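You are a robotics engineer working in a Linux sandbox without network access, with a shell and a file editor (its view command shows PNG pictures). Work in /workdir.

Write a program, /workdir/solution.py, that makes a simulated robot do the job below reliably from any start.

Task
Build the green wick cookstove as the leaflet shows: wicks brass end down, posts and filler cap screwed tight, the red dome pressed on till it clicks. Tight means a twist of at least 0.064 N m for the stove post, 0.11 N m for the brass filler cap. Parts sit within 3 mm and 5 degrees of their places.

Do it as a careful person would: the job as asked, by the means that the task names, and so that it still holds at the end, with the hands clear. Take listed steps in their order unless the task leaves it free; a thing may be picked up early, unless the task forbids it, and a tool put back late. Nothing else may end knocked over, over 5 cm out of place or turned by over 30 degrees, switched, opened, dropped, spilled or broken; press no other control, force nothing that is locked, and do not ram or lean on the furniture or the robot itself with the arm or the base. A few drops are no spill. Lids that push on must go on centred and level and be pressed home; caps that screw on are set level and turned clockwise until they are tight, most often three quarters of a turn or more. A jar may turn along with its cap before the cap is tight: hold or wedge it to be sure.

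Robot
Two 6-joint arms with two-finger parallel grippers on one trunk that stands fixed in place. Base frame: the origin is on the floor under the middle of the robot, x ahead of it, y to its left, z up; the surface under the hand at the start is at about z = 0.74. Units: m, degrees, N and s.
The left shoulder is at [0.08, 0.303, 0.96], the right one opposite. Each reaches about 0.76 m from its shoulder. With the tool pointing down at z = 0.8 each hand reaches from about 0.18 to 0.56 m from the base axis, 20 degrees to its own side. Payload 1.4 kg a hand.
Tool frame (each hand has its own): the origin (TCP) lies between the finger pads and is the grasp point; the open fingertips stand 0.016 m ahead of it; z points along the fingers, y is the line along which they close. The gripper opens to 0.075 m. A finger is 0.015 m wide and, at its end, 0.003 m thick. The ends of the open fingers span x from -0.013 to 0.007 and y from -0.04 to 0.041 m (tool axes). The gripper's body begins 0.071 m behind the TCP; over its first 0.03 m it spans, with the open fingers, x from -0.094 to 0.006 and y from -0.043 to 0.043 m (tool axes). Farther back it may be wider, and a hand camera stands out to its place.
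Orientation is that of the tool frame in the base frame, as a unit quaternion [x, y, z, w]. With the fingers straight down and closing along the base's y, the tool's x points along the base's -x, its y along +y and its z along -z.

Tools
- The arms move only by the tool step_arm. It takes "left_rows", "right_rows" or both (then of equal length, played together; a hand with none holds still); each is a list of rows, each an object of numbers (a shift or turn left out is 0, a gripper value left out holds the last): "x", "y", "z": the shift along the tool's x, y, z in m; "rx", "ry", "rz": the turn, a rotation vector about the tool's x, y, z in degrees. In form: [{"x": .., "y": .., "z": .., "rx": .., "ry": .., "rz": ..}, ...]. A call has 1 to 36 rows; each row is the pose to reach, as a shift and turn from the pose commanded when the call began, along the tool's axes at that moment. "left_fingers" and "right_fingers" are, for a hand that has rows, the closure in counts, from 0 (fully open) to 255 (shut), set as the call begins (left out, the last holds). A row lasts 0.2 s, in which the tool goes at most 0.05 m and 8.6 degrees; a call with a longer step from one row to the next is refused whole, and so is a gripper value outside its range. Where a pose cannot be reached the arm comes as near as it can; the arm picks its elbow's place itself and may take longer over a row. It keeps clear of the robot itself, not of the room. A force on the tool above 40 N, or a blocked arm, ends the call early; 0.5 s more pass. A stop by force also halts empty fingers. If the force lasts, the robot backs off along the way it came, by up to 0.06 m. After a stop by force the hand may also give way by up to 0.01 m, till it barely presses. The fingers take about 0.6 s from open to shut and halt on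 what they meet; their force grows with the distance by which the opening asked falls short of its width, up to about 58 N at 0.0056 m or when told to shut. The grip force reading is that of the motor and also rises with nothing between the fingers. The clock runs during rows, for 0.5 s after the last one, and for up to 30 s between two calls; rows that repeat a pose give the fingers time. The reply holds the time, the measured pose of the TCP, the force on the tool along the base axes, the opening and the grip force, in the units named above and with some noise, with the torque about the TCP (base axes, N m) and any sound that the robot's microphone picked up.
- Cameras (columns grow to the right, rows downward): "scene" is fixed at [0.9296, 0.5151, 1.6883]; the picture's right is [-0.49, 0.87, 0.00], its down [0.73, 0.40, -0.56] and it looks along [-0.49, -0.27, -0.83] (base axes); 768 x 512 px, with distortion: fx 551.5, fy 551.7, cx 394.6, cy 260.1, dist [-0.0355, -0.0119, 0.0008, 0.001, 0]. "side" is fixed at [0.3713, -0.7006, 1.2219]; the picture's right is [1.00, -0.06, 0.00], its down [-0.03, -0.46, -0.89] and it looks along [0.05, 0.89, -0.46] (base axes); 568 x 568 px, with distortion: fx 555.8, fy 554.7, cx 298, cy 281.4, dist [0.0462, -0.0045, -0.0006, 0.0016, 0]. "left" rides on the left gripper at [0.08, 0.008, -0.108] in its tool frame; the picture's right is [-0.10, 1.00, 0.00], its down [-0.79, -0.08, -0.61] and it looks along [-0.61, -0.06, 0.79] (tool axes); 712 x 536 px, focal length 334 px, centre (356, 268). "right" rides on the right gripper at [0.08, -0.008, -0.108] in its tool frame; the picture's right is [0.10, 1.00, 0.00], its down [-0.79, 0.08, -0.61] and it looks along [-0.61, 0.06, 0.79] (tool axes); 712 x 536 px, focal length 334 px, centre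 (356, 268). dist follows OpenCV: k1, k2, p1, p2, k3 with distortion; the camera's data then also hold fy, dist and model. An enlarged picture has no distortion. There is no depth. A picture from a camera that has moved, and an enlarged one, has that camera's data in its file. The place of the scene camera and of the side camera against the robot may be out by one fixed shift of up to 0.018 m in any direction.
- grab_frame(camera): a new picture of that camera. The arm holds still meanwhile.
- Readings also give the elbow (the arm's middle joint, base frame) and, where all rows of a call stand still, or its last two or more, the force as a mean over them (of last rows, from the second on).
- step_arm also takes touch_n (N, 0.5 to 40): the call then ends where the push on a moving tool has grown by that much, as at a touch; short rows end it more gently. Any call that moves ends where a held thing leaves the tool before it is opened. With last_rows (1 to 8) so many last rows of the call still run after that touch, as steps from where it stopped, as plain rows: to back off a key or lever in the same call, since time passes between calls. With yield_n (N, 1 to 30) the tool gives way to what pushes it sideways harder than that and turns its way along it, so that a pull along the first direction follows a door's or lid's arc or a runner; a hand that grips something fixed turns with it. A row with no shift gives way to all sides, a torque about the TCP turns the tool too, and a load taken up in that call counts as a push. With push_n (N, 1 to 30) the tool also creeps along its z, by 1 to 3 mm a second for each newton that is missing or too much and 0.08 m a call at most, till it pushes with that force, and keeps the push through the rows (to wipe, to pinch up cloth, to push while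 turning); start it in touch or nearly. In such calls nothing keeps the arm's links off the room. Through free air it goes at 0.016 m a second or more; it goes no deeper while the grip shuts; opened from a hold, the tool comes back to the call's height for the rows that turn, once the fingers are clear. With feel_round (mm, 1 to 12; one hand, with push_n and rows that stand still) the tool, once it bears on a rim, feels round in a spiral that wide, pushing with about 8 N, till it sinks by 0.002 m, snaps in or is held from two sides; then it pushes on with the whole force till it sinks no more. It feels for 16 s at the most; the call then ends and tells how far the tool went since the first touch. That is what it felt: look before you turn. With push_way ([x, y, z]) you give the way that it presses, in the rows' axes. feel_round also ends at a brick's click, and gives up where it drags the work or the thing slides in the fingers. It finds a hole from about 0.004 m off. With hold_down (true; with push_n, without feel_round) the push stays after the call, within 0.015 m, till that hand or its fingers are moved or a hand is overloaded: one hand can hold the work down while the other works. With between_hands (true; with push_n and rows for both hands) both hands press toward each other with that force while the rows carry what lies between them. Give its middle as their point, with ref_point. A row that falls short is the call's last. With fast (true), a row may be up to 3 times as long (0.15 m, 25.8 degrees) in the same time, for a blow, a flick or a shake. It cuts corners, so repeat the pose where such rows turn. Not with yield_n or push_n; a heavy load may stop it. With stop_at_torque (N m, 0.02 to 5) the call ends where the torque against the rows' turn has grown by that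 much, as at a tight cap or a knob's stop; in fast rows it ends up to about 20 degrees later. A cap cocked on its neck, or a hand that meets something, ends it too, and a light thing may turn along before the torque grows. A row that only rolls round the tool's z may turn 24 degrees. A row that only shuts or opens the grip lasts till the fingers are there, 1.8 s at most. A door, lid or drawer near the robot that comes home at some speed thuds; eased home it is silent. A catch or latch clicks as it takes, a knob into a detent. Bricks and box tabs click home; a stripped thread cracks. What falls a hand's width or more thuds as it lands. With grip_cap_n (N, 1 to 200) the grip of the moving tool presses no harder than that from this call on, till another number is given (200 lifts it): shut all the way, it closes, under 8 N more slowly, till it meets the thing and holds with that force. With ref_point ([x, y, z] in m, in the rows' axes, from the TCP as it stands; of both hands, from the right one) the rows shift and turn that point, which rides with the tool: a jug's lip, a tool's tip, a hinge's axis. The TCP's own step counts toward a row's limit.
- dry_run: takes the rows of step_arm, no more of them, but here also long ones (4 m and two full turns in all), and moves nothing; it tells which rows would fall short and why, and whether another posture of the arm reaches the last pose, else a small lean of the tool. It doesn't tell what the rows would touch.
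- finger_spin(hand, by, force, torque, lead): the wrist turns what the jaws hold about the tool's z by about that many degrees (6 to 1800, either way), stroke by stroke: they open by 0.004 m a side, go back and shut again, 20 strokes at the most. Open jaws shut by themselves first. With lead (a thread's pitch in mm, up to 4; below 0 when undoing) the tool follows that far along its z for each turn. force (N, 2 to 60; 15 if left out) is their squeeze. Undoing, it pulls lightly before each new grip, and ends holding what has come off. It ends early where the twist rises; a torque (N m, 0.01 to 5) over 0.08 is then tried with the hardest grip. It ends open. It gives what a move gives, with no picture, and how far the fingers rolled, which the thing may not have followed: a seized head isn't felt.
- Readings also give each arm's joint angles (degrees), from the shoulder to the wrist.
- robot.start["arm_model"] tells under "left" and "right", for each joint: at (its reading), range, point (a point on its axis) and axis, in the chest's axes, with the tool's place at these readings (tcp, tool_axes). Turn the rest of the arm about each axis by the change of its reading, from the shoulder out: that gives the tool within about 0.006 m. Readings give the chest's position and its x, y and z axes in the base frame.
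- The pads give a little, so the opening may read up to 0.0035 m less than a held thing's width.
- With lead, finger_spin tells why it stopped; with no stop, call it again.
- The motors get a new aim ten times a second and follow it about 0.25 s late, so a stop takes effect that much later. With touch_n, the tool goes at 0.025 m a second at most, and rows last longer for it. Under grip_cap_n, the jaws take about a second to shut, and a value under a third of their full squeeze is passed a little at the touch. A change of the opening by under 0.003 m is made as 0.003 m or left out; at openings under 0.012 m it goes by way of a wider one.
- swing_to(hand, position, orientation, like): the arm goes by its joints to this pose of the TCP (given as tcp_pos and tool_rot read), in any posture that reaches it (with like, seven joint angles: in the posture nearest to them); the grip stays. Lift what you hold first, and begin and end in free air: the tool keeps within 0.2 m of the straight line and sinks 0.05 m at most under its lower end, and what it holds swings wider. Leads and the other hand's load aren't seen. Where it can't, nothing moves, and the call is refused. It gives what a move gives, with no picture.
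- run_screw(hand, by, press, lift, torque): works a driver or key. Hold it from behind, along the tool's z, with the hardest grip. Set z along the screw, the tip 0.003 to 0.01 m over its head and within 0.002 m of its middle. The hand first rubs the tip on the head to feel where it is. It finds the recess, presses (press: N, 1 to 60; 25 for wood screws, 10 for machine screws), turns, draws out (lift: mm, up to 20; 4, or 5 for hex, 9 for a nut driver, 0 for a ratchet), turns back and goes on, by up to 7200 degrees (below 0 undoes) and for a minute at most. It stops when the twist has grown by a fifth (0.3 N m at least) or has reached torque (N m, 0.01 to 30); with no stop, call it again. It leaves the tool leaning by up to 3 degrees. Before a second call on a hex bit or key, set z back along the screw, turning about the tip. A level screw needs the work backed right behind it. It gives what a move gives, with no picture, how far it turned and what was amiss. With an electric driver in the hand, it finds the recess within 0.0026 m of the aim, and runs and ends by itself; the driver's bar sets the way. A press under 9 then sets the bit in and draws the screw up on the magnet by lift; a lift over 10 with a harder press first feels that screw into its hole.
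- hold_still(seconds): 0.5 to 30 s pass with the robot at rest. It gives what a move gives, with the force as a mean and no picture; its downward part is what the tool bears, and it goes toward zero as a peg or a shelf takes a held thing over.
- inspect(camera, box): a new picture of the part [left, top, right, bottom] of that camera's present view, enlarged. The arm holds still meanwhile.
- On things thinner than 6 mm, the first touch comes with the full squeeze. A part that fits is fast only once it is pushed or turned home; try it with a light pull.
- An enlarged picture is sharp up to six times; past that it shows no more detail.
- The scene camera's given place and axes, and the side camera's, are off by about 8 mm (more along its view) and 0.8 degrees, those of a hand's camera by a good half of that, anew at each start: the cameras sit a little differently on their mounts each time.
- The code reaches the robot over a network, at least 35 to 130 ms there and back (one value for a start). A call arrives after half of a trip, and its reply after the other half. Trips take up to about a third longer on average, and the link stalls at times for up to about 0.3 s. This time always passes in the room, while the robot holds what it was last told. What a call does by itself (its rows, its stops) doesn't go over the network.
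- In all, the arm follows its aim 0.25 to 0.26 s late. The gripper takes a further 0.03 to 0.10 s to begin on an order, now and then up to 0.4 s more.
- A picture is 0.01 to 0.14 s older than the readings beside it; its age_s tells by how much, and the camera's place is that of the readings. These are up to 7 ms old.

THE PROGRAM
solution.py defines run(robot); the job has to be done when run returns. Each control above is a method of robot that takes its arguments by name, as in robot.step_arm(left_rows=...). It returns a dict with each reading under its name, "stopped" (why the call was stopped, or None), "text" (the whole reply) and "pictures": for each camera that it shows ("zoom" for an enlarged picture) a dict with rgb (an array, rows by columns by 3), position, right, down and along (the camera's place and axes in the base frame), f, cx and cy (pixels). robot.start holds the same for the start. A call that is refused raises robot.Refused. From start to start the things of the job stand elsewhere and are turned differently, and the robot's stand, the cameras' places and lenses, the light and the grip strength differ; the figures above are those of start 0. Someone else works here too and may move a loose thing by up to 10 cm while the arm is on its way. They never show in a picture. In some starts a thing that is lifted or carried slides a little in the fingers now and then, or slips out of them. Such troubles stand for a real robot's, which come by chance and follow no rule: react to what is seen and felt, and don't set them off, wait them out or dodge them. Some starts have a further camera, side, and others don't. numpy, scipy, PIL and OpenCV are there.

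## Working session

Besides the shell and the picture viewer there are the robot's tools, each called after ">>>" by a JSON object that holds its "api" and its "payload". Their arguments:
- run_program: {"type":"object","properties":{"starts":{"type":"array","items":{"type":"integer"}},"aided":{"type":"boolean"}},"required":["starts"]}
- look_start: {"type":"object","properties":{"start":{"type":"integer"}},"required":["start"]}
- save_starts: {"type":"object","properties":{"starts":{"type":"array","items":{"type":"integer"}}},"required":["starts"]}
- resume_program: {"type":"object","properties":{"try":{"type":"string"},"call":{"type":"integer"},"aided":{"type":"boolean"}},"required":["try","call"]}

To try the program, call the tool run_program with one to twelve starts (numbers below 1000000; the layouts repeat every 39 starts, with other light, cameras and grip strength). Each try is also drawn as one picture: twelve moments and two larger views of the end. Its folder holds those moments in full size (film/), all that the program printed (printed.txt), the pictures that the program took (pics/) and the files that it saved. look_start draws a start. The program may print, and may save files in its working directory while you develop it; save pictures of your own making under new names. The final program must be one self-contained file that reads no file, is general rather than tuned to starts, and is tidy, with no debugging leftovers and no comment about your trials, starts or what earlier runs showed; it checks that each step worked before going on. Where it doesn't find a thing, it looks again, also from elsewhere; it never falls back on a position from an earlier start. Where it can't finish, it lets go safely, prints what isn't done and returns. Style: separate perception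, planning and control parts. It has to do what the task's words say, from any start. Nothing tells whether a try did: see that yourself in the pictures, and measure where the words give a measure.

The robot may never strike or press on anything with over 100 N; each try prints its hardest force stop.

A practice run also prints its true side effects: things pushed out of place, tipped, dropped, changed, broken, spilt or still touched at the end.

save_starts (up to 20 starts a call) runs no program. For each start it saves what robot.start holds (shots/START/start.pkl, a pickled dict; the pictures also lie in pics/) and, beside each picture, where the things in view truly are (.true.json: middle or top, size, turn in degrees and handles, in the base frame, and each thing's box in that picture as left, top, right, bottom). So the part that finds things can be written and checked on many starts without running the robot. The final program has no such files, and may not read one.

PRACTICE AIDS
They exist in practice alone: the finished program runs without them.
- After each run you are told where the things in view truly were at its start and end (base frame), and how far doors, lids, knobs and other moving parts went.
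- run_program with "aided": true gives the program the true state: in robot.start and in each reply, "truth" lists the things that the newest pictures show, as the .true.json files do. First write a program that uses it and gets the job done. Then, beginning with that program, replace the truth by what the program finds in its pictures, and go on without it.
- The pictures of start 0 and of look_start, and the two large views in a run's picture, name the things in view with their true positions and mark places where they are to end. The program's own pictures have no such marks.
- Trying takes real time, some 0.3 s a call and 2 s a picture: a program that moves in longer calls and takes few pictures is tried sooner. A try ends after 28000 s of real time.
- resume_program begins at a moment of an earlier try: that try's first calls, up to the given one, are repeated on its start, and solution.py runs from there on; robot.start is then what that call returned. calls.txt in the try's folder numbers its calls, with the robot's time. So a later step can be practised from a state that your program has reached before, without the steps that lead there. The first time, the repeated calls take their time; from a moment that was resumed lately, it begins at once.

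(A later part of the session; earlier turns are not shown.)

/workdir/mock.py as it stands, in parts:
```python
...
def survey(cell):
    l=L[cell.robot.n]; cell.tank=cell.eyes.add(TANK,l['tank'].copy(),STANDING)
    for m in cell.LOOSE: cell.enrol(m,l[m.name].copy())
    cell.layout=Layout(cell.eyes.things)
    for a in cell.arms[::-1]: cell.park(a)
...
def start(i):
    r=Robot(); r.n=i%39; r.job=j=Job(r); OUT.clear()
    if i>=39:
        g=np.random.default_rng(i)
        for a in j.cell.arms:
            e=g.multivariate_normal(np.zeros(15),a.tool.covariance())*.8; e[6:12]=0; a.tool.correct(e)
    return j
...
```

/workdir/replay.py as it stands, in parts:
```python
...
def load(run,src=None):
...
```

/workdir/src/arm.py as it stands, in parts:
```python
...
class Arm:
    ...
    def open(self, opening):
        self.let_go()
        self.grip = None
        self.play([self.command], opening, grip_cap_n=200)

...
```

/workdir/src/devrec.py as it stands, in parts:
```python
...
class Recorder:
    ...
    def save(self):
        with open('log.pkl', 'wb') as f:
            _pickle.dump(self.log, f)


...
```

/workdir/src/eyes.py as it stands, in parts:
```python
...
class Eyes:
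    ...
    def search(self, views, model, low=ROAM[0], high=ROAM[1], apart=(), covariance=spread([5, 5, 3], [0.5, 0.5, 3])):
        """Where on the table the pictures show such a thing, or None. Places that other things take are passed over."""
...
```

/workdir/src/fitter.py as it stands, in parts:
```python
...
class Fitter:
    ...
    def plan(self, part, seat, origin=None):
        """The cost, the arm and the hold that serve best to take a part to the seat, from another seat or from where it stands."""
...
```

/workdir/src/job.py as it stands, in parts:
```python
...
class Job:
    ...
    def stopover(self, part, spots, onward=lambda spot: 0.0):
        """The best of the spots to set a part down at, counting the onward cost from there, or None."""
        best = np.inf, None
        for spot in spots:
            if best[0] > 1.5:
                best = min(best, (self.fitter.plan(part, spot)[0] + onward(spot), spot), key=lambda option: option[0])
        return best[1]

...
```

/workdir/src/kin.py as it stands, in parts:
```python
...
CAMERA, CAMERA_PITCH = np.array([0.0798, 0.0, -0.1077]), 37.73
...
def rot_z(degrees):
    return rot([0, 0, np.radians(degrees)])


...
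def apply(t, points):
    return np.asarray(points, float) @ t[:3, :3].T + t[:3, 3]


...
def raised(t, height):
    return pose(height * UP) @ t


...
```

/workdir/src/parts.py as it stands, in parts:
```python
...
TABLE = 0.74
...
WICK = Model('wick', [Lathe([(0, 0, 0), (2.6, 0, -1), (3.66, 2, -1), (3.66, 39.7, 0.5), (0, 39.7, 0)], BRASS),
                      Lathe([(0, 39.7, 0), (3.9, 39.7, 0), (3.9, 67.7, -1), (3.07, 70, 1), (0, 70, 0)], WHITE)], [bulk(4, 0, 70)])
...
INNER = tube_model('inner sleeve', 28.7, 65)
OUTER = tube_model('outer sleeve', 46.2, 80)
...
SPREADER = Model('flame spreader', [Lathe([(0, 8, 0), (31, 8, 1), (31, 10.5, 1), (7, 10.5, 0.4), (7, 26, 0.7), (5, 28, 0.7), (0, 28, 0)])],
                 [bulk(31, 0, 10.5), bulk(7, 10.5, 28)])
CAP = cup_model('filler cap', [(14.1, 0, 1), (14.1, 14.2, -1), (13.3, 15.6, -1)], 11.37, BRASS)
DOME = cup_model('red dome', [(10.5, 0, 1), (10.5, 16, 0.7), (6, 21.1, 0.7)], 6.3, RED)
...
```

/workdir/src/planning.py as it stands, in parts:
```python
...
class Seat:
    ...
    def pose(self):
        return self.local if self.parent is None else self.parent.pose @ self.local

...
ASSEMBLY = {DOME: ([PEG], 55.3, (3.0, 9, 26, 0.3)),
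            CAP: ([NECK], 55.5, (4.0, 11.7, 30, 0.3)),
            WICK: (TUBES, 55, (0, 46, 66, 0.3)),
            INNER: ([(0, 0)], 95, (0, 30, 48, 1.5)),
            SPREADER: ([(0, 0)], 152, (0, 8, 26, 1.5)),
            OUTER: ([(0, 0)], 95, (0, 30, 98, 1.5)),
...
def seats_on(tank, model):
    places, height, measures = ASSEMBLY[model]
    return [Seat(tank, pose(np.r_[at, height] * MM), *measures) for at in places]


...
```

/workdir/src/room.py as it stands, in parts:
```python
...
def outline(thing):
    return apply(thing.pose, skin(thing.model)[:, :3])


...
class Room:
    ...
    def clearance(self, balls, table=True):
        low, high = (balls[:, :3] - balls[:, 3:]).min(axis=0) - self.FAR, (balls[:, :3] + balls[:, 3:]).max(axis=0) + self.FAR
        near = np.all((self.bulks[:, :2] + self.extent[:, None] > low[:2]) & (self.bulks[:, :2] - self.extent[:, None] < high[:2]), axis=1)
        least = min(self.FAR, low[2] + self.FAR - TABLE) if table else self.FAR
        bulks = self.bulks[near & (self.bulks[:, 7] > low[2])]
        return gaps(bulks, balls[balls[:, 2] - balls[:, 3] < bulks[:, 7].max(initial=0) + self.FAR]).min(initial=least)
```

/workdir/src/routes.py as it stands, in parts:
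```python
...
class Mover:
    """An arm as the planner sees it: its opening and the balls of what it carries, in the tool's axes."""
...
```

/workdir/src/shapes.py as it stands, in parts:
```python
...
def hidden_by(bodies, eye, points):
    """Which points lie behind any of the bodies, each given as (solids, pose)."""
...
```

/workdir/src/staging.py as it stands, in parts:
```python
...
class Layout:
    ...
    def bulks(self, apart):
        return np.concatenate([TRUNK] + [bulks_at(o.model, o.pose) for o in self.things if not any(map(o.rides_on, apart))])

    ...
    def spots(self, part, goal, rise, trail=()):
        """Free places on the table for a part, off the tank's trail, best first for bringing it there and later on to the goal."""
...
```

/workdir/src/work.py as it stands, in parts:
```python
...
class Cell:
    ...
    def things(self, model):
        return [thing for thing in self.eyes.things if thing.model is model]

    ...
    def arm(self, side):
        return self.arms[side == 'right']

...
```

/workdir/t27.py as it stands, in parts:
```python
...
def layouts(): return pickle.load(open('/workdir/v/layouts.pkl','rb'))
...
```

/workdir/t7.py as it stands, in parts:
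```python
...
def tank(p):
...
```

```bash
cd /workdir && for s in 412 346; do echo == $s; sed -n '/CHECKPOINT surveyed/,$p' runs/044_start$s/dev.txt | sed 's/np.float64//g' | cut -c1-200; done
```

```text
== 412
CHECKPOINT surveyed 31
SHIFT [array([ 5.08, -6.69, -0.89]), array([-1.99, -1.3 , -2.44])] [790.11 514.42 740.  ]
STRETCH [(64, -1000.0), (68, -1000.0), (72, (0.6)), (76, (7.6))]
STRETCH [(64, -1000.0), (68, (1.0)), (72, (9.8)), (76, (17.0))]
SPOT [0.74 0.47]
[31 47 112] PLAN outer sleeve left 12.93 72 30
[33 47 137] obs outer sleeve L f1061 0.77/0.81 n433 [-4.42  3.52  6.05  0.52 -0.17  0.07]
[37 47 143] obs outer sleeve L f611 0.79/0.91 n180 [-0.15 -1.29  4.26  0.14 -0.2  -0.1 ]
[41 47 148] at grip w14.0 F [-2.6 -0.8  1.4] T [-0.01  0.02 -0.03] [-0.17  0.02  0.17 -0.03  0.11 -0.05]  
[42 47 150] gripped w1.8 F [-2.4 -0.3  1.5] T [ 0.05  0.   -0.01] [ 0.8   0.3   1.43  0.12 -0.47 -0.15]  
[45 48 156] obs outer sleeve own f565 0.46/0.51 n163 [-2.65 -3.77 -1.94 -2.5   1.76  0.23]
[45 48 156] held [-4.07 -4.17 -3.54 -2.62  2.23  0.38]
[49 50 167] obs outer sleeve own f562 0.53/0.63 n162 [-2.28 -1.31 -0.8   0.39 -0.91 -2.86]
[49 50 167] obs outer sleeve R f1415 0.83/0.82 n293 [-7.77  5.68  1.04 -0.76  0.55  3.42]
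[50 50 172] drop 24.1 miss [-3.57 -3.13 26.19  0.58  0.31] F [-2.3 -1.4  0.3] w1.8  
[51 50 173] drop 14.2 miss [-1.66 -1.23 12.14  0.18 -0.23] F [-2.1 -1.2 -0.2] w1.8  
[52 50 175] drop 5.1 miss [ 0.09 -0.63  7.22 -0.12 -0.09] F [-1.7 -0.7 -1.2] w1.8  
[54 50 178] obs outer sleeve own f561 0.75/0.76 n161 [-1.74 -0.92 -0.75  0.12 -0.08 -1.19]
[54 50 178] obs outer sleeve R f1672 0.81/0.81 n331 [ 1.14  3.99  0.96 -0.21  0.05  1.84]
[55 50 179] drop 2.4 miss [-1.    0.27  3.74  0.    0.02] F [-2.1 -1.2 -0.5] w1.8  
[56 50 181] drop 2.4 miss [ 0.46 -0.31  1.41 -0.07 -0.11] F [-1.9 -0.8 -0.1] w1.8  
[57 50 182] drop 2.4 miss [-0.27 -0.33 -0.71  0.16  0.08] F [-1.8  0.  -1.3] w1.8  
[58 50 183] drop 2.4 miss [ 0.81  0.36 -1.88 -0.32 -0.14] F [-0.7  0.1 -0.5] w1.8  
[59 50 184] drop 2.4 miss [ 1.26  0.08 -3.03 -0.29 -0.24] F [-2.  -0.6 -0.6] w1.8  
[63 51 189] obs outer sleeve L f636 0.86/0.96 n134 [ 0.24 -1.15  3.14 -0.58  0.06 -0.05]
[63 51 189] obs outer sleeve R f1672 0.86/0.89 n308 [ 2.14  6.66 -5.17  0.09 -0.27  0.02]
[63 51 189] SEATED outer sleeve True [ 0.34 -0.06  0.52]
[('outer burner sleeve', [0.737, 0.465, 0.78], 0)]
== 346
CHECKPOINT surveyed 33
SHIFT [array([17.59,  4.79, -3.26]), array([-18.99,   3.2 ,   1.61])] [763.26 514.02 740.  ]
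STRETCH [(64, (8.0)), (68, (17.9)), (72, (26.4)), (76, (33.3))]
STRETCH [(64, (16.5)), (68, (26.8)), (72, (35.6)), (76, (42.7))]
SPOT [0.58 0.58]
[33 48 116] PLAN outer sleeve left 12.14 64 40
[35 49 142] obs outer sleeve L f947 0.53/0.57 n239 [-42.43 -31.69  11.17   0.11   2.33  -0.47]
[35 49 142] TROUBLE the outer sleeve has moved
[37 49 146] PLAN outer sleeve left 9.57 60 0
[39 50 150] obs outer sleeve L f894 0.57/0.59 n303 [ 7.98 19.68  0.63  0.17 -0.09  0.72]
[43 50 159] obs outer sleeve L f611 0.35/0.58 n164 [-2.3   3.22 -3.3  -0.39  0.61  0.21]
[43 50 159] TROUBLE the outer sleeve is not where it should be
[47 50 168] search outer sleeve 0.34 0.86 (784 510) | 0.15 0.25 (695 338)
[47 50 168] FOUND AGAIN outer sleeve [783.93 510.46 740.  ] [0. 0. 1.] [736.59 497.62]
[47 51 169] PLAN outer sleeve left 13.25 72 40
[49 51 173] obs outer sleeve L f1096 0.00/nan n0 [0. 0. 0. 0. 0. 0.]
[51 51 176] obs outer sleeve L f1057 0.78/0.81 n366 [-6.54 -3.96 -2.04 -0.26 -0.87 -0.01]
[54 52 181] obs outer sleeve L f609 0.00/nan n0 [0. 0. 0. 0. 0. 0.]
[57 52 183] at grip w14.0 F [-0.8 -0.4  1.2] T [-0.04  0.02  0.  ] [ 0.17 -0.22  1.26  0.02 -0.04  0.08]  
[58 52 185] gripped w0.6 F [-0.7 -0.2  3.1] T [-0.14  0.11 -0.08] [ 0.64  0.62  2.46  0.22 -0.3   0.45]  
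[60 52 189] obs outer sleeve own f563 0.00/nan n0 [0. 0. 0. 0. 0. 0.]
[60 52 189] held [-1.33 -1.27 -2.56 -0.22  0.3  -0.45]
[64 54 201] obs outer sleeve own f563 0.75/0.85 n148 [-3.59  1.79 -1.46  2.71  0.18 -2.15]
[64 54 201] obs outer sleeve R f1366 0.83/0.83 n329 [-12.04  -1.88  -0.04  -0.7    0.89   0.71]
[65 54 205] drop 25.4 miss [-4.74 -1.17 19.87  0.87 -0.75] F [-1.9 -1.5 -0.6] w0.1  
[66 54 208] drop 7.9 miss [-2.29 -1.15 12.07  0.32 -0.16] F [-1.2 -0.5 -0.1] w0.1  
[67 54 209] drop 5.1 miss [-0.07  0.17  7.81 -0.03 -0.08] F [-2.1 -1.8 -0.9] w0.1  
[69 54 212] obs outer sleeve own f573 0.70/0.84 n149 [-0.09 -0.03 -0.11 -0.06  0.14  0.06]
[69 54 212] obs outer sleeve R f1662 0.78/0.79 n367 [-1.78  0.68 -0.48 -0.13  0.06  0.01]
[70 54 214] drop 2.4 miss [-0.15  0.81  5.36  0.3  -0.13] F [-1.7 -1.   0.2] w0.1  
[71 54 215] drop 2.4 miss [ 0.75  0.32  3.73 -0.13  0.31] F [-1.8 -0.6 -1.6] w0.1  
[72 54 216] drop 2.4 miss [ 1.3  -0.01  1.25 -0.17 -0.07] F [-0.2 -1.2 -1.5] w0.1  
[73 54 217] drop 2.4 miss [ 0.38 -0.15  0.37 -0.06  0.06] F [-0.7 -0.4 -1. ] w0.1  
[74 54 218] drop 2.4 miss [-0.52 -0.87 -2.96  0.18  0.24] F [-0.6 -0.3 -1. ] w0.1  
[78 55 225] obs outer sleeve L f634 0.72/0.86 n111 [ 0.7   0.14 -5.13 -0.38 -0.59 -0.04]
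[78 55 225] obs outer sleeve R f1662 0.78/0.82 n378 [-0.76 -0.38 -6.03 -0.69  0.49 -0.05]
[78 55 225] SEATED outer sleeve True [ 1.12 -1.26  0.71]
[('outer burner sleeve', [0.567, 0.573, 0.78], 0)]
```

```bash
cd /workdir && python show.py runs/044_start346 35 39 43 51 54 60 && python - <<'E'
from PIL import Image
im=Image.open('/workdir/v/m.png'); im.resize((im.width*3//4,im.height*3//4)).save('/workdir/v/m.png')
E
grep -n 'search\|obs tank\|fingers' runs/044_start346/dev.txt | head -30 | cut -c1-170; grep -n 'GOOD_FIT *[,=]' src/*.py | head -3; python - <<'E'
import pickle
L=pickle.load(open('/workdir/v/layouts.pkl','rb'))[34]
for k,t in L.items(): print(k,(t[:3,3]*1e3).round(1))
E
```

```text
35 runs/044_start346/pics/042_zoom.png [('outer sleeve', 0.53)]
39 runs/044_start346/pics/047_zoom.png [('outer sleeve', 0.57)]
43 runs/044_start346/pics/052_zoom.png [('outer sleeve', 0.35)]
51 runs/044_start346/pics/061_zoom.png [('outer sleeve', 0.78)]
54 runs/044_start346/pics/065_zoom.png [('outer sleeve', 0.0)]
60 runs/044_start346/pics/072_zoom.png [('outer sleeve', 0.0)]
1:[11 12 30] search tank 0.33 0.70 (588 231) | 0.31 0.70 (588 231) | 0.30 0.70 (563 198) | 0.30 0.71 (605 188) | 0.29 0.70 (563 198)
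2:[14 12 43] fingers 0.87 [  0.47  -1.22 121.57]
3:[14 15 45] obs tank L f334 0.68/0.68 n579 [21.61 13.26 25.28  5.36  1.99 -0.09]
4:[16 15 52] obs tank L f334 0.68/0.67 n564 [-5.17  1.66  1.   -0.64  1.04  0.36]
5:[18 15 55] obs tank L f334 0.68/0.66 n533 [ 0.54  0.34  1.71  0.1  -0.04 -0.03]
6:[20 15 58] obs tank L f334 0.68/0.68 n552 [ 1.16  0.5   0.99  0.14 -0.24 -0.11]
7:[22 16 64] obs tank fix f1652 0.79/0.78 n811 [10.32 -5.52  0.91 -0.15 -0.24  0.73]
8:[23 17 66] obs tank fix f2117 0.77/0.77 n789 [ -0.77  -6.85 -11.22  -0.02   0.27   0.17]
9:[26 17 74] fingers 0.96 [  2.64   0.5  129.82]
10:[26 17 74] obs tank R f334 0.74/0.74 n499 [ 26.88 -12.19 -12.51  -3.54  -2.14  -0.9 ]
11:[29 18 79] obs tank R f334 0.73/0.74 n508 [-2.44 -3.13  0.23 -0.33  0.23  0.35]
12:[31 18 83] obs tank R f334 0.70/0.69 n481 [ 0.22  0.99 -0.08 -0.08  0.02 -0.05]
13:[33 18 86] obs tank R f334 0.73/0.73 n506 [ 2.6   2.81  2.42  0.43 -0.1  -0.3 ]
14:[33 20 88] search heat shield 0.57 0.79 (630 448) | 0.48 0.73 (626 452) | 0.41 0.78 (618 443) | 0.34 0.73 (625 447) | 0.28 0.24 (479 85)
15:[33 24 91] search pot ring 0.69 0.90 (748 -58) | 0.68 0.90 (749 -62) | 0.67 0.88 (753 -63) | 0.36 0.88 (749 -62) | 0.35 0.91 (748 -60)
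16:[33 28 96] search wick block 0.45 0.79 (459 454) | 0.40 0.23 (405 -75) | 0.38 0.75 (456 455) | 0.34 0.25 (363 -71) | 0.34 0.54 (438 408)
17:[33 33 101] search post block 0.49 0.78 (410 -77) | 0.49 0.79 (410 -77) | 0.47 0.79 (409 -79) | 0.47 0.79 (410 -76) | 0.28 0.33 (448 -76)
18:[33 35 103] search outer sleeve 0.55 0.85 (763 514) | 0.40 0.84 (786 507) | 0.34 0.31 (403 294) | 0.34 0.79 (760 499) | 0.33 0.32 (587 -94)
19:[33 36 104] search inner sleeve 0.71 0.70 (454 677) | 0.69 0.75 (455 678) | 0.42 0.33 (404 296) | 0.40 0.25 (418 623) | 0.40 0.25 (306 136)
20:[33 38 106] search flame spreader 0.61 0.80 (408 273) | 0.56 0.69 (411 276) | 0.54 0.69 (413 274) | 0.35 0.00 (706 120) | 0.30 0.00 (734 118)
21:[33 39 107] search red dome 0.69 0.82 (597 -24) | 0.67 0.84 (595 -27) | 0.67 0.84 (604 -32) | 0.15 0.00 (590 -18) | 0.15 0.00 (588 -10)
22:[33 41 109] search filler cap 0.67 0.76 (550 -30) | 0.63 0.53 (548 -33) | 0.31 0.00 (548 -18) | 0.27 0.45 (333 243) | 0.26 0.19 (329 -58)
35:[47 50 168] search outer sleeve 0.34 0.86 (784 510) | 0.15 0.25 (695 338)
src/eyes.py:135:            if wide.score > max(GOOD_FIT, best.score) + 0.1:
src/vision.py:5:GOOD_FIT, FAIR_FIT = 0.5, 0.35
tank [587. 207. 740.]
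inner sleeve [447. 672. 740.]
outer sleeve [765. 503. 740.]
heat shield [622. 447. 740.]
flame spreader [411. 274. 740.]
pot ring [749. -63. 740.]
wick block [457.  453.4 740. ]
post block [411. -80. 740.]
red dome [602. -38. 740.]
filler cap [554. -38. 740.]
```

View /workdir/v/m.png

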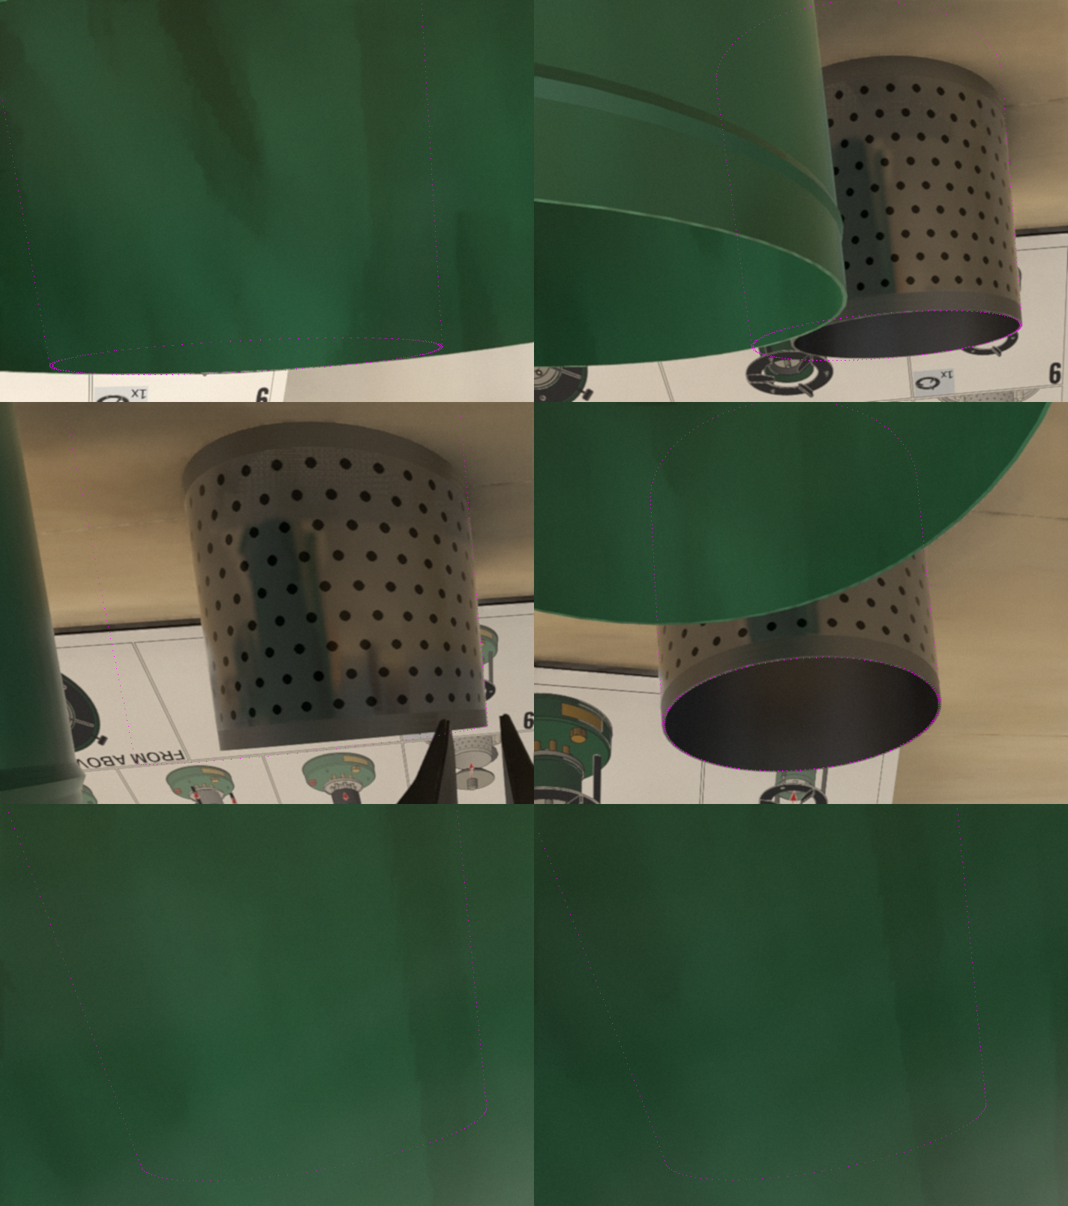

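```bash
cd /workdir && python build.py >/dev/null; sed -n 1,12p src/vision.py; grep -n 'class Fit' -A16 src/vision.py; grep -n 'def match' -A48 src/vision.py; cat runs/0[34]*/dev.txt | python -c "
import sys,re,numpy as np
n=0
for l in sys.stdin:
    m=re.search(r'obs (.*?) f\d+ ([\d.]+)/\S+ n(\d+) \[(.*)\]',l)
    if m:
        v=np.array(m[4].split(),float); s=float(m[2]); n+=1
        if .5<=s<.68 and np.linalg.norm(v[:3])>9: print(l.strip()[:120])
print(n)
"
```

```text
from room import *
import cv2
from scipy.linalg import block_diag

GOOD_FIT, FAIR_FIT = 0.5, 0.35


class Picture:
    """A picture without distortion, and the camera's place as the robot gave it."""

    def __init__(self, data):
        rgb = np.asarray(data['rgb'])
89:class Fit:
90-    """A thing's pose in the camera's axes, what the picture alone tells of it, and how well the edges agree (0 to 1): all of them
91-    (score), and those that tell the thing's height (ends), if any show."""
92-
93-    def __init__(self, t, information=np.zeros((6, 6)), pull=np.zeros(6), score=0.0, count=0, ends=np.nan):
94-        self.pose, self.information, self.pull, self.score, self.count, self.ends = t, information, pull, score, count, ends
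95-        self.good = score > GOOD_FIT
96-
97-
98-def refine(picture, solids, start, covariance, others=(), blur=(4.0, 2.5, 1.5, 1.0, 0.7), prior=None):
99-    """Pulls a model's edges onto the picture's, trusting ever nearer edges only. The outline may show a little too wide,
100-    and more so at the top than at the foot or the other way round. A black outline's width varies most."""
101-    t, prior = start, start if prior is None else prior
102-    facet = 0.15 * MM * picture.f / np.linalg.norm(start[:3, 3])
103-    for width in np.hypot(blur, 0.6 * facet):
104-        edges = visible_edges(picture, solids, t, others)
105-        if len(edges) < 8:
152:def match(picture, solids, t, covariance, others=()):
153-    """The best fit of a model that is expected at pose t, give or take the covariance. Right there a fair fit is good enough."""
154-    edges = visible_edges(picture, solids, t, others)
155-    if len(edges) < 8:
156-        return Fit(t)
157-    rates = edge_rates(picture, edges, picture.normals(edges), t)
158-    doubt = np.percentile(np.sqrt(np.sum(rates @ covariance * rates, axis=1)), 80)
159-    starts = [t] + (slide(picture, edges, t, min(3 * doubt + 3, 140)) if doubt > 1.5 else [])
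160-    widest = np.clip(doubt / 2, 2.5, 9.0)
161-    blur = np.geomspace(widest, 0.7, int(np.log(widest / 0.7) / 0.42) + 1)
162-    surprise = lambda fit: offset(t, fit.pose) @ np.linalg.solve(covariance, offset(t, fit.pose))
163-    fits = [refine(picture, solids, start, 2 * covariance, others, blur, t) for start in starts]
164-    best = max(fits, key=lambda fit: fit.score - 0.004 * surprise(fit))
165-    best.good |= best.score > FAIR_FIT and surprise(best) < 9
166-    return best
167-
168-
169-def best_turns(picture, details, t, turns, others=()):
170-    """The turns of a thing about its axis, best first, by how well its details lie on the picture's edges."""
171-    def clarity(turn):
172-        edges = visible_edges(picture, details, t @ pose(axes=rot_z(turn)), others, gap=3.0)
173-        return np.sum(edges.weight * (step_size(picture, picture.pixels(edges.point), picture.normals(edges), edges.step, 1.8) - 0.3))
174-    return sorted(turns, key=clarity, reverse=True)
[81 52 239] obs inner sleeve L f858 0.62/0.67 n341 [11.19  6.15  0.96 -0.1   0.61  0.01]
[170 70 408] obs outer sleeve own f559 0.62/0.68 n302 [ 8.81  2.99  2.26 -0.2  -0.47  5.12]
[549 135 1201] obs red dome R f1213 0.55/0.64 n75 [ 6.59  7.5  -8.78 -2.    6.55  2.21]
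[577 143 1270] obs red dome own f334 0.60/0.63 n33 [-0.97 -9.04  3.17  3.09  5.78 -0.44]
[661 161 1451] obs red dome R f1662 0.53/0.58 n57 [-8.6   1.81 -8.33 -6.63 -0.75  0.36]
[817 190 1771] obs red dome R f1672 0.56/0.51 n57 [-8.21  9.46 -8.67 -2.44 -1.59  0.82]
[1014 224 2218] obs red dome R f1662 0.52/0.51 n84 [-10.97   7.93  -7.28  -1.    -0.8   -0.16]
[702 185 1586] obs filler cap own f970 0.67/0.66 n89 [ 6.68  5.43  3.12  0.21 -2.32  0.17]
[787 202 1754] obs filler cap own f966 0.65/0.63 n89 [ 7.07  6.26  3.7   0.85 -2.76  0.22]
[809 206 1799] obs filler cap own f959 0.65/0.63 n89 [ 7.08  5.37  3.25  1.1  -2.39  0.12]
[828 209 1839] obs filler cap own f962 0.62/0.61 n89 [ 7.84  6.03  4.33  2.39 -2.73  0.12]
[850 214 1885] obs filler cap own f967 0.64/0.62 n89 [ 7.3   5.87  3.67  0.31 -2.14  0.19]
[875 219 1944] obs filler cap own f962 0.63/0.62 n91 [ 7.14  5.46  3.86  0.91 -2.6   0.19]
[895 223 1990] obs filler cap own f955 0.62/0.61 n90 [ 7.56  5.35  4.45  1.49 -2.48  0.16]
[918 226 2040] obs filler cap own f959 0.64/0.64 n90 [ 7.35  5.8   4.17  1.38 -2.43  0.18]
[939 230 2084] obs filler cap own f952 0.64/0.63 n90 [ 7.73  6.01  3.65  1.25 -2.87  0.18]
[1147 270 2521] obs filler cap own f951 0.61/0.60 n92 [ 7.34  5.08  4.07  1.17 -2.87  0.17]
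[1167 274 2562] obs filler cap own f957 0.63/0.61 n91 [ 7.99  5.66  4.45  1.02 -3.85  0.18]
[1191 279 2606] obs filler cap own f940 0.62/0.60 n92 [ 7.66  5.84  3.96  0.44 -2.87  0.27]
[487 106 1160] obs inner sleeve L f908 0.67/0.70 n352 [ 9.02  5.78  0.78  0.07  0.46 -0.06]
[597 140 1478] obs outer sleeve own f594 0.62/0.67 n300 [ 8.72  5.71  1.3  -0.58 -0.61  5.98]
[35 49 142] obs outer sleeve L f947 0.53/0.57 n239 [-42.43 -31.69  11.17   0.11   2.33  -0.47]
[39 50 150] obs outer sleeve L f894 0.57/0.59 n303 [ 7.98 19.68  0.63  0.17 -0.09  0.72]
5762
```

```bash
cd /workdir && cat > t89.py <<'E'
# view and bore hazards when taking the sleeves
import sys
args=sys.argv[1:]; sys.argv=sys.argv[:1]
from mock import *
for i in map(int,args):
    j=start(i); c=j.cell; c.survey(); f=j.fitter; s=''
    c.tank.local=pose([.46,.07,TABLE],rot_z(-140)); j.seats={m:seats_on(c.tank,m) for m in ASSEMBLY}
    for o in c.eyes.things:
        if o.model in (SPREADER,DOME,CAP,WICK): o.local=raised(o.local,-1)
    for model in (INNER,OUTER):
        part=c.things(model)[0]; seat=j.seats[model][0]; cost,arm,hold=f.plan(part,seat)
        if cost>3:
            spot=j.stopover(part,c.layout.spots(part,seat.pose,seat.rise))
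            if spot is not None: cost,arm,hold=f.plan(part,spot)
        if hold is None: s+=' %s NONE'%model.name; continue
        target=part.pose@hold; above=outline(part)[:,2].max()-target[2,3]+.019; out,down=-target[2,0],-target[2,2]
        back=np.clip(((target[2,3]-TABLE+above+.035)*out-.055)/down,0,.1)
        T=[raised(target,above+.035)@pose(-back*np.array([-down,0,out])),raised(target,above),raised(target,.03)]
        bodies=[(o.model.solids,o.pose) for o in c.eyes.things if o is not part]
        hid=[np.mean(hidden_by(bodies,apply(t,CAMERA),outline(part))) for t in T]
        room=c.room([part]); room.bulks[:,4]=-1; cl=Mover(arm.tool,.014).clearance(room,target)
        s+=' %s %.1f lean %d hid %.1f %.1f %.1f solid %.0f |'%(model.name[:5],cost,np.degrees(np.arccos(-hold[2,2])),*hid,cl*1e3)
        part.local=raised(part.local,-1)
    print(i,s,flush=True)
E
export OMP_NUM_THREADS=1 OPENBLAS_NUM_THREADS=1; (python t89.py $(seq 0 2 38) > /tmp/a.txt &  python t89.py $(seq 1 2 38) > /tmp/b.txt; wait); cat /tmp/a.txt /tmp/b.txt | sort -n; grep -n 'def bulk' -A6 src/*.py | head -12; grep -n 'bore' src/parts.py | cut -c1-220
```

```text
0  inner 0.1 lean 15 hid 0.0 0.0 0.0 solid 45 | outer 0.3 lean 24 hid 0.0 0.0 0.0 solid 50 |
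1  inner 0.0 lean 15 hid 0.0 0.0 0.0 solid 45 | outer 0.5 lean 27 hid 0.0 0.0 0.0 solid 50 |
2  inner 1.9 lean 40 hid 0.0 0.0 0.0 solid 32 | outer 0.3 lean 24 hid 0.0 0.0 0.0 solid 50 |
3  inner 0.1 lean 15 hid 0.0 0.0 0.0 solid 45 | outer 1.8 lean 40 hid 0.0 0.0 0.0 solid 50 |
4  inner 0.0 lean 15 hid 0.0 0.0 0.0 solid 45 | outer 0.2 lean 19 hid 0.0 0.0 0.0 solid 50 |
5  inner 0.0 lean 15 hid 0.0 0.0 0.0 solid 45 | outer 0.1 lean 19 hid 0.0 0.0 0.0 solid 50 |
6  inner 0.0 lean 15 hid 0.0 0.0 0.0 solid 45 | outer 0.5 lean 27 hid 0.0 0.0 0.0 solid 50 |
7  inner 0.0 lean 15 hid 0.0 0.0 0.0 solid 45 | outer 0.2 lean 19 hid 0.0 0.0 0.0 solid 50 |
8  inner 0.3 lean 24 hid 0.0 0.0 0.0 solid 45 | outer 3.4 lean 48 hid 0.0 0.0 0.0 solid 50 |
9  inner 0.0 lean 15 hid 0.0 0.0 0.0 solid 45 | outer 0.3 lean 24 hid 0.0 0.0 0.0 solid 50 |
10  inner 0.0 lean 15 hid 0.0 0.0 0.0 solid 45 | outer 0.4 lean 24 hid 0.0 0.0 0.0 solid 50 |
11  inner 0.1 lean 15 hid 0.0 0.0 0.0 solid 45 | outer 0.2 lean 19 hid 0.0 0.0 0.0 solid 50 |
12  inner 0.1 lean 15 hid 0.0 0.0 0.0 solid 45 | outer 0.6 lean 27 hid 0.0 0.0 0.0 solid 50 |
13  inner 0.1 lean 15 hid 0.0 0.0 0.0 solid 45 | outer 3.1 lean 48 hid 0.0 0.0 0.0 solid 42 |
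14  inner 0.1 lean 15 hid 0.0 0.0 0.0 solid 45 | outer 4.0 lean 52 hid 0.0 0.0 0.0 solid 50 |
15  inner 0.0 lean 15 hid 0.0 0.0 0.0 solid 45 | outer 0.6 lean 27 hid 0.0 0.0 0.0 solid 50 |
16  inner 0.1 lean 15 hid 0.0 0.0 0.0 solid 45 | outer 2.4 lean 44 hid 0.0 0.0 0.0 solid 50 |
17  inner 0.0 lean 15 hid 0.0 0.0 0.0 solid 40 | outer 0.8 lean 32 hid 0.0 0.0 0.0 solid 50 |
18  inner 0.0 lean 15 hid 0.0 0.0 0.0 solid 45 | outer 0.3 lean 24 hid 0.0 0.0 0.0 solid 50 |
19  inner 0.1 lean 15 hid 0.0 0.0 0.0 solid 45 | outer 0.1 lean 19 hid 0.0 0.0 0.0 solid 50 |
20  inner 0.0 lean 15 hid 0.0 0.0 0.0 solid 45 | outer 0.1 lean 19 hid 0.0 0.0 0.0 solid 50 |
21  inner 0.1 lean 15 hid 0.0 0.0 0.0 solid 45 | outer 3.1 lean 48 hid 0.0 0.0 0.0 solid 38 |
22  inner 0.1 lean 19 hid 0.0 0.0 0.0 solid 45 | outer 10.3 lean 72 hid 0.0 0.0 0.0 solid 9 |
23  inner 0.0 lean 15 hid 0.0 0.0 0.0 solid 45 | outer 3.3 lean 48 hid 0.0 0.0 0.0 solid 50 |
24  inner 0.0 lean 15 hid 0.0 0.0 0.0 solid 45 | outer 0.1 lean 19 hid 0.0 0.0 0.0 solid 50 |
25  inner 0.1 lean 19 hid 0.0 0.0 0.0 solid 45 | outer 1.8 lean 40 hid 0.0 0.0 0.0 solid 50 |
26  inner 0.0 lean 15 hid 0.0 0.0 0.0 solid 45 | outer 1.5 lean 36 hid 0.0 0.0 0.0 solid 50 |
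27  inner 0.1 lean 15 hid 0.0 0.0 0.0 solid 45 | outer 0.6 lean 27 hid 0.0 0.0 0.0 solid 50 |
28  inner 0.0 lean 15 hid 0.0 0.0 0.0 solid 45 | outer 0.5 lean 27 hid 0.0 0.0 0.0 solid 50 |
29  inner 0.0 lean 15 hid 0.0 0.0 0.0 solid 45 | outer 0.4 lean 24 hid 0.0 0.0 0.0 solid 50 |
30  inner 0.0 lean 15 hid 0.0 0.0 0.0 solid 45 | outer 0.2 lean 19 hid 0.0 0.0 0.0 solid 50 |
31  inner 1.2 lean 36 hid 0.0 0.0 0.0 solid 38 | outer 8.5 lean 68 hid 0.0 0.0 0.0 solid 20 |
32  inner 0.0 lean 15 hid 0.0 0.0 0.0 solid 45 | outer 1.3 lean 36 hid 0.0 0.0 0.0 solid 50 |
33  inner 0.0 lean 15 hid 0.0 0.0 0.0 solid 45 | outer 0.2 lean 19 hid 0.0 0.0 0.0 solid 50 |
34  inner 0.1 lean 19 hid 0.0 0.0 0.0 solid 45 | outer 9.2 lean 64 hid 1.0 1.0 1.0 solid -65 |
35  inner 0.0 lean 15 hid 0.0 0.0 0.0 solid 45 | outer 1.3 lean 36 hid 0.0 0.0 0.0 solid 50 |
36  inner 0.1 lean 15 hid 0.0 0.0 0.0 solid 36 | outer 0.2 lean 19 hid 0.0 0.0 0.0 solid 50 |
37  inner 0.1 lean 15 hid 0.0 0.0 0.0 solid 45 | outer 0.3 lean 24 hid 0.0 0.0 0.0 solid 50 |
38  inner 0.0 lean 15 hid 0.0 0.0 0.0 solid 45 | outer 5.0 lean 56 hid 0.0 0.0 0.0 solid 50 |
src/parts.py:13:def bulk(radius, low, high, at=(0, 0), bore=-1e3, half=(0, 0), turn=0.0):
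src/parts.py-14-    """An upright room-taker in mm: a rounded box, a rod or a tube."""
src/parts.py-15-    return np.r_[np.array([at[0], at[1], half[0], half[1], bore, radius, low, high]) * MM, np.radians(turn)]
src/parts.py-16-
src/parts.py-17-
src/parts.py-18-class Model:
src/parts.py-19-    """How a thing looks and what room it takes. Its origin is the middle of its foot."""
--
src/room.py:65:def bulks_at(model, t):
src/room.py-66-    """The room that a thing takes at pose t."""
src/room.py-67-    if t[2, 2] < 0.9:
src/room.py-68-        (x, y, z), axis, radius = apply(t, model.middle) / MM, t[:3, :3] @ model.middle / MM, model.radius / MM
13:def bulk(radius, low, high, at=(0, 0), bore=-1e3, half=(0, 0), turn=0.0):
15:    return np.r_[np.array([at[0], at[1], half[0], half[1], bore, radius, low, high]) * MM, np.radians(turn)]
48:def block_model(name, length, width, height, holes, bore):
50:    return Model(name, [body] + [Spot(bore, height, ANY, at, 0.5) for at in holes], [bulk(0, 0, height, half=(length / 2, width / 2))])
54:    bore = radius - 0.5
55:    return Model(name, [Lathe([(bore, 0, 1), (radius, 0, 1), (radius, height, 1), (bore, height, 1), (bore, 0, 1)], step)],
56:                 [bulk(radius + 0.4, 0, height, bore=bore - 0.4)])
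59:def cup_model(name, side, bore, step):
62:    mouth = Lathe([(0, 0, 0), (bore, 0, 3), (bore, 0.1, 0)], ANY, sides=0, solid=False)
71:    return Model('pot ring', body, [bulk(105, 0, 2.7, bore=68)] + [bulk(2.3, 3, 24.3, polar(71.4, a), half=(29, 0), turn=a) for a in FINS], details)
```

```bash
cd /workdir && ls && wc -l src/*.py && cat build.py && cat mockall.sh mvall.sh
```

```text
__pycache__
bak
build.py
dbg.py
dev.txt
dv.py
e200.py
e201.py
e202.py
e203.py
ed.py
fit1.py
fl.py
lg.py
lint.py
mk2.py
mock.py
mockall.sh
mont.py
mouth.py
mv.py
mvall.sh
pics
prof.py
rep.py
replay.py
runs
shapefit.py
shots
show.py
solution.py
src
start0
t1.py
t10.py
t11.py
t12.py
t13.py
t14.py
t15.py
t16.py
t17.py
t18.py
t19.py
t2.py
t20.py
t21.py
t22.py
t23.py
t24.py
t25.py
t26.py
t27.py
t28.py
t29.py
t3.py
t30.py
t31.py
t32.py
t33.py
t34.py
t35.py
t36.py
t37.py
t38.py
t39.py
t4.py
t40.py
t41.py
t42.py
t43.py
t44.py
t45.py
t46.py
t47.py
t48.py
t49.py
t5.py
t50.py
t51.py
t52.py
t53.py
t54.py
t55.py
t56.py
t57.py
t58.py
t6.py
t60.py
t61.py
t62.py
t63.py
t64.py
t65.py
t66.py
t67.py
t68.py
t69.py
t7.py
t8.py
t80.py
t81.py
t82.py
t83.py
t84.py
t85.py
t86.py
t87.py
t88.py
t89.py
t9.py
t90.py
t91.py
t92.py
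v
   140 src/arm.py
   156 src/belief.py
   102 src/devrec.py
    12 src/exp0.py
    32 src/exp1.py
    10 src/exp10.py
    11 src/exp11.py
    12 src/exp12.py
    23 src/exp13.py
    48 src/exp14.py
    22 src/exp15.py
    35 src/exp16.py
    12 src/exp17.py
    21 src/exp18.py
    17 src/exp19.py
    59 src/exp2.py
     9 src/exp20.py
    42 src/exp21.py
    24 src/exp22.py
     6 src/exp23.py
    22 src/exp24.py
     6 src/exp25.py
    30 src/exp26.py
    41 src/exp27.py
    18 src/exp28.py
    39 src/exp3.py
    31 src/exp3a.py
    20 src/exp4.py
    23 src/exp5.py
    31 src/exp6.py
    32 src/exp7.py
    32 src/exp8.py
    17 src/exp9.py
    25 src/exp_base.py
   226 src/eyes.py
   124 src/finding.py
   470 src/fitter.py
    10 src/head.py
   146 src/job.py
   163 src/kin.py
    92 src/old_survey.py
   134 src/parts.py
   194 src/planning.py
   100 src/room.py
   113 src/routes.py
   192 src/shapes.py
   205 src/staging.py
   174 src/vision.py
   207 src/work.py
  3710 total
import sys,re,os
CORE=[n for n in 'head kin shapes parts room vision belief finding eyes routes planning staging arm work fitter job'.split() if os.path.exists(f'src/{n}.py')]
PARTS=dict(kin="Geometry",vision="Perception",routes="Planning",arm="Control")
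def build(extra=(),core=CORE,strip=False):
    imports=[]; body=[]; head=''
    for n in list(core)+list(extra):
        s=open(f'src/{n}.py').read()
        if n=='head': head=s; continue
        keep=[]
        for l in s.split('\n'):
            if re.match(r'from \w+ import \*',l): continue
            if re.match(r'(import |from \S+ import )',l):
                if l not in imports: imports.append(l)
                continue
            keep.append(l)
        if not extra and strip: keep=[l for l in keep if not l.strip().startswith('debug(')]
        title=PARTS.get(n)
        body.append(('# %s %s\n\n'%(title,'-'*(117-len(title))) if title else '')+'\n'.join(keep).strip('\n'))
    imports.sort(key=lambda l:(l.startswith('from'),l))
    return head+'\n'.join(imports)+'\n\n\n'+'\n\n\n'.join(body)+'\n'
if __name__=='__main__':
    open('solution.py','w').write(build(sys.argv[1:],strip=True)); os.system('python -m py_compile solution.py && wc -l solution.py')
export OMP_NUM_THREADS=1 OPENBLAS_NUM_THREADS=1
echo "$@" | tr ' ' '\n' | xargs -P2 -I{} sh -c 'python mock.py {} > /tmp/mk_{}.txt 2>&1'
for i in "$@"; do sed 's/Not done.*//' /tmp/mk_$i.txt | tail -8; done
export OMP_NUM_THREADS=1 OPENBLAS_NUM_THREADS=1
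echo "$@" | tr ' ' '\n' | xargs -P2 -I{} sh -c 'python mv.py {} > /tmp/mv_{}.txt 2>&1'
for i in "$@"; do sed 's/Not done.*//' /tmp/mv_$i.txt | tail -9 | cut -c1-230; done
```

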